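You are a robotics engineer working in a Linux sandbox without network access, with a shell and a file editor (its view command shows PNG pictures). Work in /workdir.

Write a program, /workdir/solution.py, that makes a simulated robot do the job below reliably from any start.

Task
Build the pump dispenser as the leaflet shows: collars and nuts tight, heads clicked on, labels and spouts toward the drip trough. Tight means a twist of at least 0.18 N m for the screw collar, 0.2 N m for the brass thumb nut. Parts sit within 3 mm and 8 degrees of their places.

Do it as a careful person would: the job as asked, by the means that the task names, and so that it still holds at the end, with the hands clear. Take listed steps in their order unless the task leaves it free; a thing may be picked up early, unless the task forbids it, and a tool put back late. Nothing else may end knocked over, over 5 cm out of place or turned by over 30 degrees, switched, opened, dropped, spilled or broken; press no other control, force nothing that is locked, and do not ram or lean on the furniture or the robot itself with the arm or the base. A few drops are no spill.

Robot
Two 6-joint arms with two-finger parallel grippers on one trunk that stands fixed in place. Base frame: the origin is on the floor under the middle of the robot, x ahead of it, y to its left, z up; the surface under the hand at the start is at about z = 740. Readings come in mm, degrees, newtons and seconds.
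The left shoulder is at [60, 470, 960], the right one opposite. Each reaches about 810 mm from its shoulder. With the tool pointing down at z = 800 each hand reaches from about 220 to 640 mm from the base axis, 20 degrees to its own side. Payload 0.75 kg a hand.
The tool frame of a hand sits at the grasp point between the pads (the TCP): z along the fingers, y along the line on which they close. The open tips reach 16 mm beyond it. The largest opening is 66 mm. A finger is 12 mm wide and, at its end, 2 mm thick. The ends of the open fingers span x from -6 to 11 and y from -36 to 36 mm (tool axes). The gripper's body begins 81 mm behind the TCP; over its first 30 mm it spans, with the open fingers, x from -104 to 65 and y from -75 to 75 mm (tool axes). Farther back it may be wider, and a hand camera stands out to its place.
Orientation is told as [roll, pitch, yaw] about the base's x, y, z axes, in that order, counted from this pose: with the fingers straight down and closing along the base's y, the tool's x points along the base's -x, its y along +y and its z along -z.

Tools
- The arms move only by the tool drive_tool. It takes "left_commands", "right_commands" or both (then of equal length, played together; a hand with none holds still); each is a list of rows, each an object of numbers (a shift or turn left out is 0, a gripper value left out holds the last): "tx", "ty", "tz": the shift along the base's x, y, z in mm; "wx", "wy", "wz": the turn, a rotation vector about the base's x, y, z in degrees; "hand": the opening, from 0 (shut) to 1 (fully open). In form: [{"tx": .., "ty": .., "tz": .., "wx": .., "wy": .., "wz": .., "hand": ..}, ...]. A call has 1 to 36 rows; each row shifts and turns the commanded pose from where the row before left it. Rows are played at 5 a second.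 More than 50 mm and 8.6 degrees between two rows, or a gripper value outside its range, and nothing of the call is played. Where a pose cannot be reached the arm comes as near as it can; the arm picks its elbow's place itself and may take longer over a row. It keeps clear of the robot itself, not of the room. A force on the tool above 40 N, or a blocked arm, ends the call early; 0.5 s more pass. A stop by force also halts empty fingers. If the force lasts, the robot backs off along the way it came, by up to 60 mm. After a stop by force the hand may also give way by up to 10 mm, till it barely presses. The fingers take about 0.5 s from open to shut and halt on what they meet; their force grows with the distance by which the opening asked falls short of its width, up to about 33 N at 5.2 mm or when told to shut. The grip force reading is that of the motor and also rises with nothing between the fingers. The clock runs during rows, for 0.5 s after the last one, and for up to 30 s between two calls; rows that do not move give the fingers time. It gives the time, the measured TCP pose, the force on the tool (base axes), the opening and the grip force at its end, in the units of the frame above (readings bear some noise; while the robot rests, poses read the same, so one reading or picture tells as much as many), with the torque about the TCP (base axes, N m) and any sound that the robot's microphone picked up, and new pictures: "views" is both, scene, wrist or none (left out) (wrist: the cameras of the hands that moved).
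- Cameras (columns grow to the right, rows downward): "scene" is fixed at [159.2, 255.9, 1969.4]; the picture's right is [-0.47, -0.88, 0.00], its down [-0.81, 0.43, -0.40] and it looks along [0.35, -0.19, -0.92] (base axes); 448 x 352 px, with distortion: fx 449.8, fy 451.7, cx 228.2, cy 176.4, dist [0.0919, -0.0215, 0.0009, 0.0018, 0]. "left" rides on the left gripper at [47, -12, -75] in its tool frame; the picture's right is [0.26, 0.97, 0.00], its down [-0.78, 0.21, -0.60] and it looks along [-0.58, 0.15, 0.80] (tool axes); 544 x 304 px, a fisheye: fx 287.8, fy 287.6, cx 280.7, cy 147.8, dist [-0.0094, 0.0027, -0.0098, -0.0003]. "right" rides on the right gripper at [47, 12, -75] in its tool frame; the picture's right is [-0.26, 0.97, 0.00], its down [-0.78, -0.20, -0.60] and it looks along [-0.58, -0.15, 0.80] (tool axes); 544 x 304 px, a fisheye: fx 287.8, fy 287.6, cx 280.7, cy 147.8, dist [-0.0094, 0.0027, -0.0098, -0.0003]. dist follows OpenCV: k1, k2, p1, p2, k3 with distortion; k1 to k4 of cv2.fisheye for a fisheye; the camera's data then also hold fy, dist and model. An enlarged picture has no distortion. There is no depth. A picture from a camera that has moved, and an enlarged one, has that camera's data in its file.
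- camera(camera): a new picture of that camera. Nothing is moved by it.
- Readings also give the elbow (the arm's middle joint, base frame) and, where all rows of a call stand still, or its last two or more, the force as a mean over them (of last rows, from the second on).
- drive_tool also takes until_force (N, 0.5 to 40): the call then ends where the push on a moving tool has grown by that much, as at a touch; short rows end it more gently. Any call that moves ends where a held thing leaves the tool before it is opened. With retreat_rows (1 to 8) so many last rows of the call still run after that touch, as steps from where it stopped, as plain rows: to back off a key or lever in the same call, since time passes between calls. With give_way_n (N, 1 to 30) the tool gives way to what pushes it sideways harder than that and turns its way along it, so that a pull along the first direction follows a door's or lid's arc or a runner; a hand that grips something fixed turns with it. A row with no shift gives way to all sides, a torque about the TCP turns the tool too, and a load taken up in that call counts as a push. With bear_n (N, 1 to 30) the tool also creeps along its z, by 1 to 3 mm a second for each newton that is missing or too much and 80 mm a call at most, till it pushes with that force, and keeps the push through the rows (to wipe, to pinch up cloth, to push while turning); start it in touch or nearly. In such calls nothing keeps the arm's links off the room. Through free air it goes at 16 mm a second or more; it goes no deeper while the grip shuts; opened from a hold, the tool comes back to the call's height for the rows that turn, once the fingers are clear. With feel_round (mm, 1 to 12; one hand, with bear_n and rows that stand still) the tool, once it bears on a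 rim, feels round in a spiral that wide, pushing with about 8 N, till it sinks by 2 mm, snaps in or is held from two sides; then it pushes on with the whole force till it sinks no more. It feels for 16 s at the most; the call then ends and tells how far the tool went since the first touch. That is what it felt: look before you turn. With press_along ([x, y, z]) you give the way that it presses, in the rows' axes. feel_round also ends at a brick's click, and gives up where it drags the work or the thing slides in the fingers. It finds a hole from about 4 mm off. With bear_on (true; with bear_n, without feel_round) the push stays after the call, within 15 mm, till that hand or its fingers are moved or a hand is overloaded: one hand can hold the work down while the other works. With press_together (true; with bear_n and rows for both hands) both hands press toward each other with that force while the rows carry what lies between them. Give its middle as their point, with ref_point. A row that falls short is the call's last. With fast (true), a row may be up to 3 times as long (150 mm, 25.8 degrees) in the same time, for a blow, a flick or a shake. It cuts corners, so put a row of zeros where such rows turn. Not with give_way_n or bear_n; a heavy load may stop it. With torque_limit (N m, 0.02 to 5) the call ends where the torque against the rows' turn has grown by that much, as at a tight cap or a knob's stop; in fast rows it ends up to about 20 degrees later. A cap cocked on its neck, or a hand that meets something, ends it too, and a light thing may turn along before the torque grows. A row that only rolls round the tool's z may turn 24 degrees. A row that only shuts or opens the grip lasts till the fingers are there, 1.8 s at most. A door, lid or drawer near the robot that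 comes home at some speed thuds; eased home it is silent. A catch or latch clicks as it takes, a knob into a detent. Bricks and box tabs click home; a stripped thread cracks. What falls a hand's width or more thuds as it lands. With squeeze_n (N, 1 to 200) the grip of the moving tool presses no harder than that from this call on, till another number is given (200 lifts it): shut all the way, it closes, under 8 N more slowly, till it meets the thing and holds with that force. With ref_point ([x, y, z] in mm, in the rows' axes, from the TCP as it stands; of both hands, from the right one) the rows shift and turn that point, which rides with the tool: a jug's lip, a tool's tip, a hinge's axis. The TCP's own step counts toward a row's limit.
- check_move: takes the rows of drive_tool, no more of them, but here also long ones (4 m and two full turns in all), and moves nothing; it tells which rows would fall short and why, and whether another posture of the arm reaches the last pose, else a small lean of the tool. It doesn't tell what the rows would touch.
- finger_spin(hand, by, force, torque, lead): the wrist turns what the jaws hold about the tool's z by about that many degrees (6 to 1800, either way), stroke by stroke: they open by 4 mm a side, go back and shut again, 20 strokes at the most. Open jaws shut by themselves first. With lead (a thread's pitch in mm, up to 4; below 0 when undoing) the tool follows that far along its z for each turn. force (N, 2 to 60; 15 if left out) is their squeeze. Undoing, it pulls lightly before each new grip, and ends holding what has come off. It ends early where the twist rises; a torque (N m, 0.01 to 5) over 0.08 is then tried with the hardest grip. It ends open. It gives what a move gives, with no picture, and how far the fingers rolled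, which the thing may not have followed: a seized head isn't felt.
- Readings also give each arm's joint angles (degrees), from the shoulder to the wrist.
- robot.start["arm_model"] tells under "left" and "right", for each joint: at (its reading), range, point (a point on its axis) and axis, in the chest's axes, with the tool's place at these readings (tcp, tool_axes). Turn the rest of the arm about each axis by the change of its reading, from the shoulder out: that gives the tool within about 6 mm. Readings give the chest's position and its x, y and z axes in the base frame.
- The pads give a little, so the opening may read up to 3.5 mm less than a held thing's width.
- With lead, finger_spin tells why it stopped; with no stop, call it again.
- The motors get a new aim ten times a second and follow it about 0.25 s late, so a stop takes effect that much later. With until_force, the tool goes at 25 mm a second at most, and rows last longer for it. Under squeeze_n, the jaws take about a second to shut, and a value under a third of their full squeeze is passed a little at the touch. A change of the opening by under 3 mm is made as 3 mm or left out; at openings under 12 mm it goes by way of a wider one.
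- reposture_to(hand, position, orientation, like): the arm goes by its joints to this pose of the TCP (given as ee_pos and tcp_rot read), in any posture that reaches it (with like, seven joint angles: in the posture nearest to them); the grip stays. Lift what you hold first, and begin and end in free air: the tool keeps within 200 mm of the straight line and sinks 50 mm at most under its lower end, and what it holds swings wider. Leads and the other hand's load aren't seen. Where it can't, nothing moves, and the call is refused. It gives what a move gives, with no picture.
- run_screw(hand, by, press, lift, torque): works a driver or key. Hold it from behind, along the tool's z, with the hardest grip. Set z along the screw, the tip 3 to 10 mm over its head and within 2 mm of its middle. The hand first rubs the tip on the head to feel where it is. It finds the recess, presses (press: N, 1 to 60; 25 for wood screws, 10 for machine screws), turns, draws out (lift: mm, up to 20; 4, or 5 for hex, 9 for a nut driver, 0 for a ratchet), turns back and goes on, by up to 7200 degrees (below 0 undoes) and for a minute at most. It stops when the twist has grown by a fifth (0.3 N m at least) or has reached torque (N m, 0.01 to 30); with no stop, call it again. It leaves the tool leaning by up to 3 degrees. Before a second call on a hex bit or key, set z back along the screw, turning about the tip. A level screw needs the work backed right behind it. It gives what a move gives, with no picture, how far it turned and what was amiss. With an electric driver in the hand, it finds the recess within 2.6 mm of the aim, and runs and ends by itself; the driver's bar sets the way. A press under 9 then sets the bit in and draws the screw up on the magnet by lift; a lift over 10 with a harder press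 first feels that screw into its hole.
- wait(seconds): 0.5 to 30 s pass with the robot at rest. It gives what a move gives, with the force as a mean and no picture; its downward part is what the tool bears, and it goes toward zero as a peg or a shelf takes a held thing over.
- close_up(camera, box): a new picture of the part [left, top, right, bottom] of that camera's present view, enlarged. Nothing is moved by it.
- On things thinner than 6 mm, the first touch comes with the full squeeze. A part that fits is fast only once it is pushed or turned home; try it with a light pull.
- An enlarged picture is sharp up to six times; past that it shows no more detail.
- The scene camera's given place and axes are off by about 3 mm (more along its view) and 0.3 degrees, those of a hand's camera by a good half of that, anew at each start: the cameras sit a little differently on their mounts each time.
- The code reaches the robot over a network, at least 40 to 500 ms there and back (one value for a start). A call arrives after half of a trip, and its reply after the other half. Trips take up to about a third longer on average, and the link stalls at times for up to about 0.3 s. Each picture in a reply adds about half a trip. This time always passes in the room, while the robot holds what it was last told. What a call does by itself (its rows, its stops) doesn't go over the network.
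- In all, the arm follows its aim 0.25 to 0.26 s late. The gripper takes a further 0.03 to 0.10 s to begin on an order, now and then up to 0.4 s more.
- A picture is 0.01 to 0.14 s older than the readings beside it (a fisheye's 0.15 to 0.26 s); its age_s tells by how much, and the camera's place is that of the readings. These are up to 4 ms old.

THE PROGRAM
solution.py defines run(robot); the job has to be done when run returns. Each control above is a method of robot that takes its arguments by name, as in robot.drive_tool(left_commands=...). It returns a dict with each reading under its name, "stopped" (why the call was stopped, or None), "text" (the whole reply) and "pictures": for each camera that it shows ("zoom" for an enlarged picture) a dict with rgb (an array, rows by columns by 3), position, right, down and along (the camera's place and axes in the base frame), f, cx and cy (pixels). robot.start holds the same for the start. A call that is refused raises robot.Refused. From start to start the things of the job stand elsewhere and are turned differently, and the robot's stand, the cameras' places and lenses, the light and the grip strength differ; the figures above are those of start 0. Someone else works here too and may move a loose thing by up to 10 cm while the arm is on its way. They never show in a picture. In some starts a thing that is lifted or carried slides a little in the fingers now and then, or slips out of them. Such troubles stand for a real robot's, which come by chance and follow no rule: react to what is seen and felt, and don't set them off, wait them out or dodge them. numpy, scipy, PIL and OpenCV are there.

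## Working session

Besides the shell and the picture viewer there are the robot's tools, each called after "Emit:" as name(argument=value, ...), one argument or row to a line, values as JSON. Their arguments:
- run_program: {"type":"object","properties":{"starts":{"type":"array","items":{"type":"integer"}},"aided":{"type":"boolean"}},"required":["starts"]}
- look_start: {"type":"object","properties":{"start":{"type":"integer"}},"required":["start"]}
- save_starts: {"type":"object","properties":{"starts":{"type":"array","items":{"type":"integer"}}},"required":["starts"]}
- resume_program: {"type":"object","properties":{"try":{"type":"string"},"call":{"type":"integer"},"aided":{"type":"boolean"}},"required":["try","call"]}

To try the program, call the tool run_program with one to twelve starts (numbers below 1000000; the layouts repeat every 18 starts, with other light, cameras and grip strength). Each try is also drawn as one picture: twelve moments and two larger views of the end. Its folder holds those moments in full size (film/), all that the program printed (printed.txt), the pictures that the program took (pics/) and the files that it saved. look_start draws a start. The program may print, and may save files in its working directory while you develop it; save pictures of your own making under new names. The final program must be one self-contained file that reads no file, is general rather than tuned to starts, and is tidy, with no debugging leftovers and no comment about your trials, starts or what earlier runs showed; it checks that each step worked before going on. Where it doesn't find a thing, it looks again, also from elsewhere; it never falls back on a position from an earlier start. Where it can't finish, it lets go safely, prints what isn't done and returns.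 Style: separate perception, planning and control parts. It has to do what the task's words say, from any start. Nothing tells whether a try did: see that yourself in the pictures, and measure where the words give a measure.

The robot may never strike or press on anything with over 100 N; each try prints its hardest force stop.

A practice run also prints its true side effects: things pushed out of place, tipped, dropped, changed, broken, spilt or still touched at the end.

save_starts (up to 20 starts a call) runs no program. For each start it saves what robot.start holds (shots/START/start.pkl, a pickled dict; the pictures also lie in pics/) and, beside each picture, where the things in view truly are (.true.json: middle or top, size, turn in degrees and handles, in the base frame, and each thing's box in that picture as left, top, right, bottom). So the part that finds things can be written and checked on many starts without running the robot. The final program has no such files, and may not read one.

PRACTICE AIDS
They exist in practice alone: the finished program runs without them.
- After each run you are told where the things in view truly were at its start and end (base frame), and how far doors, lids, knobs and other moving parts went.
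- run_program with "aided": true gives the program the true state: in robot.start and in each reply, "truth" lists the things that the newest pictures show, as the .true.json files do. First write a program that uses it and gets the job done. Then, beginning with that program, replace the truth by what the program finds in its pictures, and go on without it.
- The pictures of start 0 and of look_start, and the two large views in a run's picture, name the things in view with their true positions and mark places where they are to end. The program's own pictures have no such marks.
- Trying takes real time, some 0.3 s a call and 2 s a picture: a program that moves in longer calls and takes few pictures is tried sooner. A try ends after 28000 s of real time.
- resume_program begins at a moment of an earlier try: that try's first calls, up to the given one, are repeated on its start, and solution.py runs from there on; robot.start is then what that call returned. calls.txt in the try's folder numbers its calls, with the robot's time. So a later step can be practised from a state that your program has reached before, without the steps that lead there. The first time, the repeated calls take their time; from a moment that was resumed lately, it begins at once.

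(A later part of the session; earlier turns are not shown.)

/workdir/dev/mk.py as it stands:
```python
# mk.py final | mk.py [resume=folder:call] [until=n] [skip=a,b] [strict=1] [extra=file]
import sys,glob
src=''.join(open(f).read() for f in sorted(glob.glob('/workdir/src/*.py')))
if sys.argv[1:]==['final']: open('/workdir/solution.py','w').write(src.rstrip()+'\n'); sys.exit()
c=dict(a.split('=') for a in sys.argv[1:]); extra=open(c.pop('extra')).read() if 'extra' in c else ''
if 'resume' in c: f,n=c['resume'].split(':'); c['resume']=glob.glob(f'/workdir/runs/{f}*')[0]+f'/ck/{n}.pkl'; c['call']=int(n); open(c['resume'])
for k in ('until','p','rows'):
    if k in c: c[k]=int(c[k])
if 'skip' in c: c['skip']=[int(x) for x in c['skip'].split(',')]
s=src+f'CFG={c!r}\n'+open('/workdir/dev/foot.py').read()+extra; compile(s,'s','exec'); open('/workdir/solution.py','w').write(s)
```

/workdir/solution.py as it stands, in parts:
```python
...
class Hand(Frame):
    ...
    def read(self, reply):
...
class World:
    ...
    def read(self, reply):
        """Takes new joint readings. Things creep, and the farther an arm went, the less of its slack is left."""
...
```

```bash
cd /workdir; sed -n 1,364p src/f_plan.py
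```

```text
# ======================================================================================
# Planning
# ======================================================================================

BUILDER = "left"            # the arm that assembles
WRIST_REACH = 593.0         # from the shoulder, with the elbow still a little bent
JOINT_RANGE = np.array([(-165, -95, 28, -100, 14, -166), (165, 69.3, 165, 100, 120, 166)])
JOINT_MARGIN = np.array([10, 2, 6, 40, 10, 40])
TRUNK_EDGE = (165.0, 825.0)     # x and z of its upper front edge
HAND_BALLS = np.array([(0, 33, -25), (0, -33, -25), (0, 52, -85), (0, -52, -85), (36, 0, -85), (-87, 0, -113),
                       (0, 0, -HAND_LENGTH)])
BALL_RADII = np.array(6 * [47.0] + [90.0])      # how far these points of the gripper and the wrist keep off the trunk
PAD = np.array([0.0, 0.0, 11.0])        # the middle of the grip in the tool frame
FINGERTIP = np.array([3.8, 0.0, 11.0])  # the middle of the pads, which lies a little off the wrist's axis
WRIST_TURN = 160.0          # how far the last joint is wound either way for screwing
OFF_CENTRE_PULL = 40.0      # a longer pull in an outer pocket would swing the stand round
ROOM = 22.0                 # that loose things have to leave to the stand as it is dragged past
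HANDOVER_REACH = 610.0      # the stand should leave the other arm this much room to put parts down for the builder
STALLING = 50.0             # the cost of a pull that is likely to fail
NO_POINTS = np.zeros((0, 3))
AZIMUTHS = np.arange(0, 360, 15)


@dataclass(eq=False)
class Place:
    """Where a part belongs."""
    kind: Kind
    stand: Thing
    offset: tuple           # from the part that it sits on, or else from the stand
    rims: tuple             # the heights above its seat at which it may catch on its way down
    base: "Place" = None
    proud: float = 0.0      # the height at which it rests until it is screwed or pressed home
    leeway: tuple = (2.8, 2.8, 2.8)     # how far off a part that sits right may be seen
    sides: tuple = (0,)     # the azimuths on the stand along which to check on it
    thing: Thing = None     # the part, once it has been put there
    wound: float = 0.0      # degrees that it has been screwed down
    fast: bool = False      # it was felt to be tight, or heard to snap
    done: bool = False      # it was seen to sit right

    @property
    def host(self):
        return self.base.thing if self.base else self.stand

    @property
    def pose(self):
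        return pose_of(apply(self.host.pose, self.offset), self.stand.pose[:3, :3])

    @property
    def rise(self):
        return self.rims[0] + 12

    def miss(self, thing):
        """The twist from the place to a thing, leaving out the turns that make no difference."""
        yaw = yaw_of(thing.pose) - yaw_of(self.pose)
        allowed = yaw - wrap(yaw, self.kind.span) if self.kind.span else yaw
        return twist_between(spun(self.pose, allowed), thing.pose)

    def haunts(self, spin):
        """The (parent, local pose) in which a part that is dropped here may stay. The bar may swing about a stem."""
        drops = [(spin, height) for height in (self.proud, *self.rims)]
        drops += [(swing, 0) for swing in range(9, 180, 9) if self.kind is BAR]
        return [(self.host, inverse(self.host.pose) @ shifted(spun(self.pose, angle), height * UP))
                for angle, height in drops]

    def bears(self, thing):
        miss = self.miss(thing)
        return np.linalg.norm(miss[:2]) < 15 and miss[2] > -8

    def holds(self, thing):
        """Whether a thing has got past the rims."""
        miss = self.miss(thing)
        return np.linalg.norm(miss[:2]) < 4 and miss[2] < self.rims[-1] - 2 and tilt_of(thing.pose) < 10

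    def seats(self, thing):
        miss = self.miss(thing)
        square = abs(miss[5]) < 5 and (self.fast or np.linalg.norm(miss[3:5]) < 6)
        return square and np.linalg.norm(np.r_[miss[:2], max(miss[2], 0)] / self.leeway) < 1


def leaflet_places(stand):
    """All places in the order of the leaflet's steps."""
    trough = [Place(TROUGH, stand, (SEAT_X, 0, PLATE_TOP), (RAIL_TOP - PLATE_TOP,),
                    leeway=(8, 8, 1.2), sides=(90, -90))]
    flasks = [Place(kind, stand, (ROW_X, y, PLATE_TOP), (POCKET_TOP - PLATE_TOP,))
              for kind, y in zip(FLASKS, POCKET_YS)]
    tubes = [Place(TUBE, stand, (0, 0, NECK_TOP + 1), (TUBE_LENGTH, 25), flask) for flask in flasks]
    collars = [Place(COLLAR, stand, (0, 0, 94.5), (52, 37, 14), flask, 7.5) for flask in flasks]
    bar = [Place(BAR, stand, (ROW_X, 0, POST_TOP), (34, STUD_TOP - POST_TOP), leeway=(3, 3, 5))]
    nuts = [Place(NUT, stand, (ROW_X, y, POST_TOP + BAR_THICKNESS), (13,), proud=6, leeway=(3, 3, 4)) for y in POST_YS]
    heads = [Place(HEAD, stand, (0, 0, STEM_TOP - 9.5), (11.0,), tube, 6) for tube in tubes]
    return trough + flasks + tubes + collars + bar + nuts + heads


def free_sleeve(world, rack):
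    """The place in the rack that is farthest from any tube."""
    sleeves = [Place(TUBE, rack, (0, y, SLEEVE_TOP), (TUBE_LENGTH, 25)) for y in SLEEVE_YS]
    tubes = np.array([tube.position for tube in world.all(TUBE)])
    return max(sleeves, key=lambda sleeve: np.linalg.norm(tubes - sleeve.pose[:3, 3], axis=1).min())


def next_aim(misses):
    """The likeliest offset of a hole from where it is seen, after a part has missed it at some offsets."""
    spots = table_grid(0.25, [(-4, -4), (3, 3)])[:, :2]
    chance = np.exp(-np.linalg.norm(spots, axis=1) / 0.7)
    for miss in misses:
        chance *= 1 - 0.9 * np.exp(-np.sum((spots - miss) ** 2, axis=1))
    return spots[chance.argmax()]


def obstacles(world, *but):
    """Points on all known things, and on the stand and the rack where they were last seen."""
    things = [thing for thing in world.things if thing.known or thing.root.kind in (STAND, RACK)]
    return np.vstack([NO_POINTS] + [thing.skin for thing in things if thing not in but])


def reach_to(side, points):
    return np.linalg.norm((points - shoulder(side))[..., :2], axis=-1)


def tool_rotation(azimuth, pitch=0.0, roll=0.0):
    """The hand camera looks toward the azimuth, and with a pitch the fingers point that way too."""
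    return turn(azimuth * UP) @ turn((0, -pitch, 0)) @ turn((roll, 0, 0)) @ TOOL_DOWN


def within_reach(side, tool):
    """The tool pose, drawn toward the shoulder at the same height if it is too far off."""
    wrist = apply(tool, -HAND_LENGTH * UP) - shoulder(side)
    excess = np.linalg.norm(wrist[:2]) - np.sqrt(WRIST_REACH ** 2 - wrist[2] ** 2)
    return shifted(tool, -max(excess, 0) * unit(wrist * (1, 1, 0)))


def lowest(tool, opening):
    return apply(tool, np.vstack(hand_hulls(opening)))[:, 2].min()


def above_table(tool, opening):
    return shifted(tool, max(TABLE_Z + 0.7 - lowest(tool, opening), 0) * UP)


def resting(kind, pose):
    """The pose, raised or lowered until a thing just touches the table."""
    return shifted(pose, (TABLE_Z - apply(pose, kind.shape.skin)[:, 2].min()) * UP)


def roll_of(tool):
    """By how much the line between the pads slopes."""
    return np.degrees(np.arcsin(np.clip(tool[2, 1], -1, 1)))


def levelled(tool):
    """The tool pose, rolled back until neither finger hangs much lower than the other."""
    excess = roll_of(tool) - np.clip(roll_of(tool), -10, 10)
    return twist_about(apply(tool, PAD), np.r_[0, 0, 0, excess * unit(np.cross(UP, tool[:3, 1]))]) @ tool


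def grasp_width(handle, tool):
    """The opening just before the fingers shut; with a roll it is less, to keep the lower finger up."""
    return max(handle.approach - abs(roll_of(tool)) / 2.5, handle.width + 7)


def way_out(tool, thing):
    """How far the tool has to back off along the fingers until they are above a thing."""
    return (thing.skin[:, 2].max() - apply(tool, (4, 0, TIP_Z))[2]) / max(-tool[2, 2], 0.6)


def clearance(tool, opening, points, stroke=0.0):
    return hand_distance(apply(inverse(tool), points), opening, stroke)


def nearby(points, centre, radius=270):
    return points[np.linalg.norm(points - centre, axis=1) < radius]


def strain(hand, tool):
    """A cost that grows toward the ends of the joints' ranges and is infinite past them."""
    joints = joints_for(hand.side, tool)
    readings = joints - (hand.true_joints - hand.joints)
    margins = np.minimum(np.minimum(joints, readings) - JOINT_RANGE[0], JOINT_RANGE[1] - readings)
    if margins.min() <= 0 or reach_to(hand.side, tool[:3, 3]) < 170:
        return np.inf
    as_read = tool_pose(hand.side, readings) if tool[0, 3] < TRUNK_EDGE[0] + 240 else tool
    past_edge = np.maximum(apply(as_read, HAND_BALLS)[:, ::2] - TRUNK_EDGE, 0)
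    from_trunk = np.min(np.linalg.norm(past_edge, axis=1) - BALL_RADII)
    bad_luck = sum(np.abs(joints - posture).max() < 10 for posture in hand.failures)
    if from_trunk <= 0 or bad_luck > 4:
        return np.inf
    return np.exp(-margins / JOINT_MARGIN).sum() + 2 * np.exp(-from_trunk / 10) + min(bad_luck, 1.5)


def effort(hand, tool, opening, rise, points, stroke=0.0):
    """The cost of working at a tool pose among obstacle points, and of backing off or rising from there."""
    cost = strain(hand, tool)
    if cost < np.inf:
        cost = max(cost, strain(hand, shifted(tool, rise * UP)))
    if cost < np.inf:
        gap = min(clearance(tool @ pose_of(-back * UP), opening, points, stroke)
                  for back in ((0, 35) if tilt_of(tool) < 175 else (0,)))
        cost += 4 * np.exp(-gap / 6) if gap > -5 else np.inf
    return cost


def travel_height(world, hand, goal):
    """A height of the TCP at which the hand and its load pass over all that is near their way."""
    ends = [joints_for(hand.side, pose) for pose in (hand.pose, goal)]
    poses = [tool_pose(hand.side, joints) for joints in np.linspace(*ends, 7)]
    load = apply(hand.held.local, hand.held.kind.shape.skin) if hand.held else NO_POINTS
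    body = np.vstack(hand_hulls(hand.opening) + [load])
    hang = max(-(body @ pose[2, :3]).min() for pose in poses)
    points = obstacles(world, hand.held, *world.all(LEAFLET))
    near = np.any([np.linalg.norm(points[:, :2] - pose[:2, 3], axis=1) < 170 for pose in poses], axis=0)
    return points[near, 2].max(initial=TABLE_Z) + hang + 25


def viewpoint(hand, point, azimuth, distance, slant):
    """The tool pose from which the hand camera sees a point between the open fingers."""
    rotation = tool_rotation(azimuth, slant - 24)
    return pose_of(point - rotation @ (hand.camera.local[:3, 3] + distance * turn((0, -24, 0)) @ UP), rotation)


def plan_look(hands, point, azimuth=None):
    """A (hand, tool pose) to look at a point: from above, or closely along an azimuth."""
    from_above = itertools.product((320, 380, 440), (0,), (25, 35, 45, 55, 65))
    from_aside = itertools.product((245, 290), (0, 25, -25, 50, -50), (35, 45, 55))
    for (distance, slew, slant), hand in itertools.product(from_above if azimuth is None else from_aside, hands):
        along = heading(point - shoulder(hand.side)) if azimuth is None else azimuth
        tool = viewpoint(hand, point, along + slew, distance, slant)
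        if strain(hand, tool) < 2 and lowest(tool, FULL_OPENING) > TABLE_Z + 180:
            return hand, tool
    return None


@dataclass
class Carry:
    """A way for a hand to take a thing to a goal."""
    cost: float
    hand: Hand
    thing: Thing
    handle: Handle = None
    grip: np.ndarray = None     # the tool's pose in the thing's frame


def grip_pose(handle, pad, azimuth, pitch, roll):
    """With a roll, the fingers go deeper, so that the upper one still gets hold of its edge."""
    rotation = tool_rotation(azimuth, pitch, roll)
    deeper = max(handle.width / 2 * np.sin(np.radians(abs(roll))) - 2, 0)
    return pose_of(handle.point - rotation @ (pad - deeper * UP), rotation)


def leans(kind, fitting):
    """The (cost, handle, pitch, roll) to try, cheapest first. To fit a tube, the camera has to see its end."""
    handle, pitches = kind.handles[0], (0, 12, -12, 24, -24, 36, 46)
    if fitting:
        pitches = (0, -10, -20, -28, -36, -44) if kind is TUBE else (0,)
    options = [(abs(pitch) / 25, handle, pitch, 0) for pitch in pitches]
    if kind is not TUBE:
        options.append((2, replace(handle, approach=handle.width + 7), 0, 0))
    if kind.span == 180 and not fitting:
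        options += [((abs(pitch) + 2 * abs(roll)) / 25, handle, pitch, roll)
                    for roll in (10, -10, 18, -18, 25, -25) for pitch in pitches if abs(roll) < 25 or not pitch]
        options += [(2.5 + abs(roll) / 12, rim, 0, roll) for rim in kind.handles[1:]
                    for roll in (25, -25, 30, -30, 36, -36, 42, -42)]
    return sorted(options, key=lambda option: option[0])


def spins(kind):
    """The turns about a thing's axis that make no difference."""
    return np.arange(0, 360, kind.span or 15)


def put_effort(hand, handle, tool, rise, points):
    return effort(hand, above_table(levelled(tool), handle.release), handle.release, rise, points)


def plan_carry(world, hand, thing, goal=None, rise=30, fitting=False, start=None):
    """The easiest grip that suits both where a thing is and where it has to go, if that is known."""
    kind, start = thing.kind, thing.pose if start is None else start
    others = obstacles(world, thing, *(world.all(CRADLE) if kind is BAR else ()))
    at_start, at_goal = (NO_POINTS if pose is None else nearby(others, pose[:3, 3]) for pose in (start, goal))
    pad, azimuths = PAD if fitting else FINGERTIP, AZIMUTHS
    if kind.span == 180:
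        azimuths = (90, 270)
    elif kind is HEAD:
        azimuths = AZIMUTHS[np.abs(wrap(AZIMUTHS, 180)) <= 30]

    @functools.cache
    def put_cost(handle, *angles):
        return 0 if goal is None else put_effort(hand, handle, goal @ grip_pose(handle, pad, *angles), rise, at_goal)

    best = Carry(np.inf, hand, thing)
    for (lean_cost, handle, pitch, roll), azimuth in itertools.product(leans(kind, fitting), azimuths):
        if lean_cost > best.cost:
            break
        grip = grip_pose(handle, pad, azimuth, pitch, roll)
        opening = grasp_width(handle, start @ grip)
        cost = lean_cost + effort(hand, start @ grip, opening, kind.lift, at_start, (opening - handle.width) / 2)
        if cost < best.cost and lowest(start @ grip, opening) > TABLE_Z - 2 - abs(roll) / 12:
            cost += min(put_cost(handle, (azimuth + spin) % 360, pitch, roll) for spin in spins(kind))
            best = min(best, Carry(cost, hand, thing, handle, grip), key=lambda option: option.cost)
    return best


def easiest_goal(world, hand, goal, rise):
    """The goal for a held thing, spun so that the hand gets there most easily; None if it cannot."""
    thing = hand.held
    points = nearby(obstacles(world, thing), goal[:3, 3])
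    costs = {spin: put_effort(hand, thing.handle, spun(goal, spin) @ inverse(thing.local), rise, points)
             for spin in (spins(thing.kind) if tilt_of(goal) < 5 else [0])}
    spin = min(costs, key=costs.get)
    return spun(goal, spin) if costs[spin] < np.inf else None


def gaps_to(points):
    """A function that tells how far spots on the table are from the nearest of some points."""
    cell, origin = 4, TABLE_AREA[0] - 200
    size = ((TABLE_AREA[1] + 200 - origin) / cell).astype(int)

    def cells(spots):
        return tuple(np.moveaxis(np.clip((spots[..., :2] - origin) / cell, 0, size - 1).astype(int), -1, 0))

    free = np.ones(size, np.uint8)
    free[cells(points)] = 0
    gaps = cell * np.minimum(cv2.distanceTransform(free, cv2.DIST_L2, 5), size.sum())
    return lambda spots: gaps[cells(spots)]


def free_spots(world, hand, thing, keep_clear=NO_POINTS, builder_reach=565):
    """Yields poses on the table with room about them that both that hand and the builder reach."""
    points = np.vstack([obstacles(world, thing), keep_clear])
    gaps, tall_gaps, to_room = map(gaps_to, (points, points[points[:, 2] > TABLE_Z + 70], keep_clear))
    spots = table_grid(10)
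    to_builder, to_hand = reach_to(BUILDER, spots), reach_to(hand.side, spots)
    spot_cost = (np.maximum(110 - tall_gaps(spots), 0) / 25 + np.linalg.norm(spots - thing.position, axis=1) / 500
                 + np.maximum(to_builder - 535, 0) / 30 + np.maximum(to_hand - 560, 0) / 50
                 + np.maximum(TABLE_AREA[0, 0] + 100 - spots[:, 0], 0) / 12)
    for posture in hand.failures:
        spot_cost += np.linalg.norm(spots - tool_pose(hand.side, posture)[:3, 3], axis=1) < 70
    reached = (to_builder > 285) & (to_builder < builder_reach) & (to_hand < 670)
    spots, spot_cost = spots[reached], spot_cost[reached]
    turns = np.arange(-thing.kind.span / 2, thing.kind.span / 2, 15) if thing.kind.span else np.zeros(1)
    rim = thing.kind.shape.skin[::max(1, len(thing.kind.shape.skin) // 80)]
    costs = []
    for angle in turns:
        footprints = spots[:, None] + rim @ turn((yaw_of(thing.pose) + angle) * UP).T
        gap = gaps(footprints).min(1)
        rim_gap = np.minimum(footprints[..., :2] - TABLE_AREA[0], TABLE_AREA[1] - footprints[..., :2]).min((1, 2))
        cost = spot_cost + np.maximum(40 - gap, 0) / 8 + abs(angle) / 180
        costs.append(np.where((rim_gap > 15) & (gap > 12) & (to_room(footprints).min(1) > ROOM + 6), cost, np.inf))
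    costs = np.array(costs)
    while costs.min() < np.inf:
        row, column = np.unravel_index(costs.argmin(), costs.shape)
        yield upright(*spots[column], yaw_of(thing.pose) + turns[row])
        costs[np.ix_(np.abs(turns - turns[row]) < 25, np.linalg.norm(spots - spots[column], axis=1) < 35)] = np.inf


def parking_spots(world, hand):
    """Yields poses to put a held thing down in: upright near the builder, upright anywhere, or as it is held."""
    thing = hand.held
    anywhere = functools.partial(free_spots, world, hand, thing, builder_reach=np.inf)
    if thing.kind is not TUBE:
        yield from itertools.islice(free_spots(world, hand, thing), 20)
        yield from anywhere()
    yield from (resting(thing.kind, pose_of(spot[:3, 3], thing.pose[:3, :3])) for spot in anywhere())
```

```bash
cd /workdir; sed -n 437,545p src/f_plan.py; sed -n 1,60p src/a_geometry.py
```

```text
def beyond_reach(stand_pose):
    """By how much the farthest place on the stand is too far for the builder's upright tool."""
    posts, pockets = (reach_to(BUILDER, apply(stand_pose, [(ROW_X, y, 0) for y in ys])) for ys in (POST_YS, POCKET_YS))
    return max(posts.max() - 556, pockets.max() - 536)


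def swept(points, shift):
    return np.vstack([points + step for step in np.linspace(0, shift, 2 + int(np.linalg.norm(shift) / 20))])


def sideways_load(side, point, shift):
    """A cost for not pulling toward the shoulder: in other directions the arm stalls or the stand jams."""
    askew = abs(wrap(heading(shift) - heading(shoulder(side) - point)))
    return max(askew - 35, 0) ** 2 / 40 if askew < 55 else STALLING + askew / 10


def stand_routes(world, stand):
    """Some (cost, legs): one or two straight moves that bring the stand into reach past few things."""
    others = [(thing.loose, thing.skin) for thing in world.all() if thing is not stand and thing.parent is None]
    plate = stand.skin[stand.skin[:, 2] < TABLE_Z + 2]

    def cost_of(start, shift):
        gaps = gaps_to(swept(plate + start + 15 * unit(shift), shift - 15 * unit(shift)))
        crowding = sum(np.clip((45 - gaps(skin).min()) / 15, 0, 1 if loose else 3) ** 4 for loose, skin in others)
        pocket = apply(stand.pose, (ROW_X, 0, 0)) + start
        pull = min(max(reach_to(side, pocket) - 690, 0) / 8 + sideways_load(side, pocket, shift) for side in SIDES)
        return 1 + np.linalg.norm(shift) / 100 + crowding + pull

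    routes = []
    for pull in (0, 60, 120, 180, 220):
        first, options = np.array([-pull, 0.0, 0.0]), []
        first_cost = cost_of(0, first) if pull else 0
        for direction in (turn(angle * UP)[:, 0] for angle in range(90 if pull else 72, 200, 6)):
            ends = (first + length * direction for length in range(20, 420, 10))
            ends = (end for end in ends if beyond_reach(shifted(stand.pose, end)) < -18)
            for end in itertools.islice(ends, 0, 7, 3):
                if (plate + end)[:, 0].min() > TABLE_AREA[0, 0] + 30:
                    hindrance = max(HANDOVER_REACH - reach_to("right", plate + end).min(), 0) / 12
                    legs = [first, end - first] if pull else [end]
                    options.append((first_cost + cost_of(first, end - first) + hindrance, legs))
        routes += sorted(options, key=lambda option: option[0])[:1]
    return sorted(routes, key=lambda route: route[0])


@dataclass
class Drag:
    """A pull on the stand by shut fingers in one of its pockets."""
    cost: float
    hand: Hand
    hook: np.ndarray        # the tool's pose in the stand's frame
    shift: np.ndarray
    legs: list              # the whole route that it begins


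def drags_along(world, stand, legs):
    """The pulls that move the stand along the first leg of a route, or a share of it. Leaning fingers hold best."""
    shift = legs[0]
    points = obstacles(world, *[thing for thing in world.all() if thing.loose])
    fixtures = obstacles(world, *[thing for thing in world.all() if thing.loose or thing.root is stand])
    flasks = np.vstack([NO_POINTS] + [flask.position for flask in world.all(*FLASKS)])
    empty = [y for y in POCKET_YS if not len(nearby(flasks, apply(stand.pose, (ROW_X, y, 0)), 50))]

    def gets_through(hand, tool, way):
        return (strain(hand, shifted(tool, way)) < 2
                and clearance(tool, 0, nearby(swept(fixtures, -way - 30 * unit(way)), tool[:3, 3])) > 10)

    drags = []
    for hand, y, slew, pitch in itertools.product(world.hands.values(), empty, range(-45, 46, 15), range(0, 49, 8)):
        tips = apply(stand.pose, (ROW_X, y, POCKET_TOP - 24 + pitch / 4))
        azimuth = heading(tips - shoulder(hand.side)) + slew
        rotation = tool_rotation(azimuth, pitch)
        tool = pose_of(tips + pitch / 4 * turn(azimuth * UP)[:, 0] - rotation @ (4, 0, TIP_Z), rotation)
        moment = np.cross(tips - apply(stand.pose, (5, 0, 0)), unit(shift))[2]
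        cost = (effort(hand, tool, 0, 40, nearby(points, tips)) + abs(moment) / 50 + max(pitch / 16, 7.5 - pitch / 4)
                + abs(wrap(azimuth + 180 - heading(shift))) / 50 + sideways_load(hand.side, tips, shift))
        shares = np.multiply((1, 0.6, 0.3), min(OFF_CENTRE_PULL / np.linalg.norm(shift), 1) if y else 1)
        share = cost < np.inf and next((share for share in shares if gets_through(hand, tool, share * shift)), 0)
        if share:
            drags.append(Drag(cost + 4 * (1 - share), hand, inverse(stand.pose) @ tool, share * shift, legs))
    return drags


def plan_drag(world, stand):
    """The easiest pull along the best route that an arm can begin without stalling."""
    drags = []
    for _, legs in stand_routes(world, stand):
        drags += drags_along(world, stand, legs)
        if any(drag.cost < STALLING for drag in drags):
            break
    return min(drags, key=lambda drag: drag.cost, default=None)


def drag_room(stand, drag):
    """Points in the space that the stand and the low parts of the dragging hand pass through."""
    hand = apply(stand.pose @ drag.hook, np.vstack(hand_hulls(0)))
    return (np.vstack([swept(stand.skin + start, leg) for start, leg in zip([0, *drag.legs], drag.legs)]),
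            swept(hand[hand[:, 2] < TABLE_Z + 130], drag.shift))


def in_the_way(world, stand, stand_room, hand_room):
    """The loose things that a drag would run into, the tall ones first."""
    now, later, to_hand = gaps_to(stand.skin), gaps_to(stand_room), gaps_to(hand_room)
    things = [thing for thing in world.all() if thing.loose
              and (later(thing.skin).min() < min(ROOM, now(thing.skin).min() - 5)
                   or thing.kind in FLASKS and to_hand(thing.skin).min() < ROOM + 3)]
    return sorted(things, key=lambda thing: -thing.handle.point[2])


"""Builds the pump dispenser with two soft arms.

The left arm pulls the stand into its own reach and assembles the parts in the leaflet's order;
the right arm passes it the parts that lie too far off. Every grasp and every fit is aimed by
matching edge models of the parts to the hand camera's picture.

Units are millimetres, degrees and newtons; a pose is a 4 x 4 matrix.
"""
import contextlib
import copy
import functools
import itertools
from dataclasses import dataclass, replace

import cv2
import numpy as np
from scipy.spatial.transform import Rotation

# ======================================================================================
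# Geometry
# ======================================================================================

TABLE_Z = 740.0
TABLE_AREA = np.array([(225.0, -570.0), (830.0, 630.0)])      # where things are laid out
TABLE_TOP = np.array([(200.0, -650.0), (900.0, 700.0)])       # where they may roll
UP = np.array([0.0, 0.0, 1.0])


def unit(v):
    v = np.asarray(v, float)
    return v / np.maximum(np.linalg.norm(v, axis=-1, keepdims=True), 1e-9)


def wrap(angle, period=360.0):
    return (angle + period / 2) % period - period / 2


def turn(vector):
    """The rotation matrix of a rotation vector."""
    return cv2.Rodrigues(np.radians(np.asarray(vector, float)))[0]


def turn_vector(rotation):
    return Rotation.from_matrix(rotation).as_rotvec(degrees=True)


def pose_of(position=(0, 0, 0), rotation=None):
    pose = np.eye(4)
    pose[:3, 3] = position
    if rotation is not None:
        pose[:3, :3] = rotation
    return pose


def upright(x, y, z=TABLE_Z, yaw=0.0):
    return pose_of((x, y, z), turn((0, 0, yaw)))


def inverse(pose):
    return pose_of(-pose[:3, :3].T @ pose[:3, 3], pose[:3, :3].T)
```

```bash
cd /workdir; python dev/mk.py final; awk 'length>120' solution.py | wc -l; python -m pyflakes solution.py 2>&1 | head; python -c "import ast;ast.parse(open('solution.py').read())"; grep -n "open(\|import \|print(" solution.py; cp solution.py keep/solution_v16_final.py; rm -rf runs/055_start209/ov runs/055_start205/ov; du -sh runs
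```

```text
0
python3.13: No module named pyflakes
9:import contextlib
10:import copy
11:import functools
12:import itertools
13:from dataclasses import dataclass, replace
15:import cv2
16:import numpy as np
17:from scipy.spatial.transform import Rotation
2647:                print(f"Trying again, as {setback}.")
2658:        print("Not done: " + ", ".join(undone) + "." if undone else "The dispenser is built.")
2667:        print(f"Giving up, as {setback}.")
1.1G	runs
```

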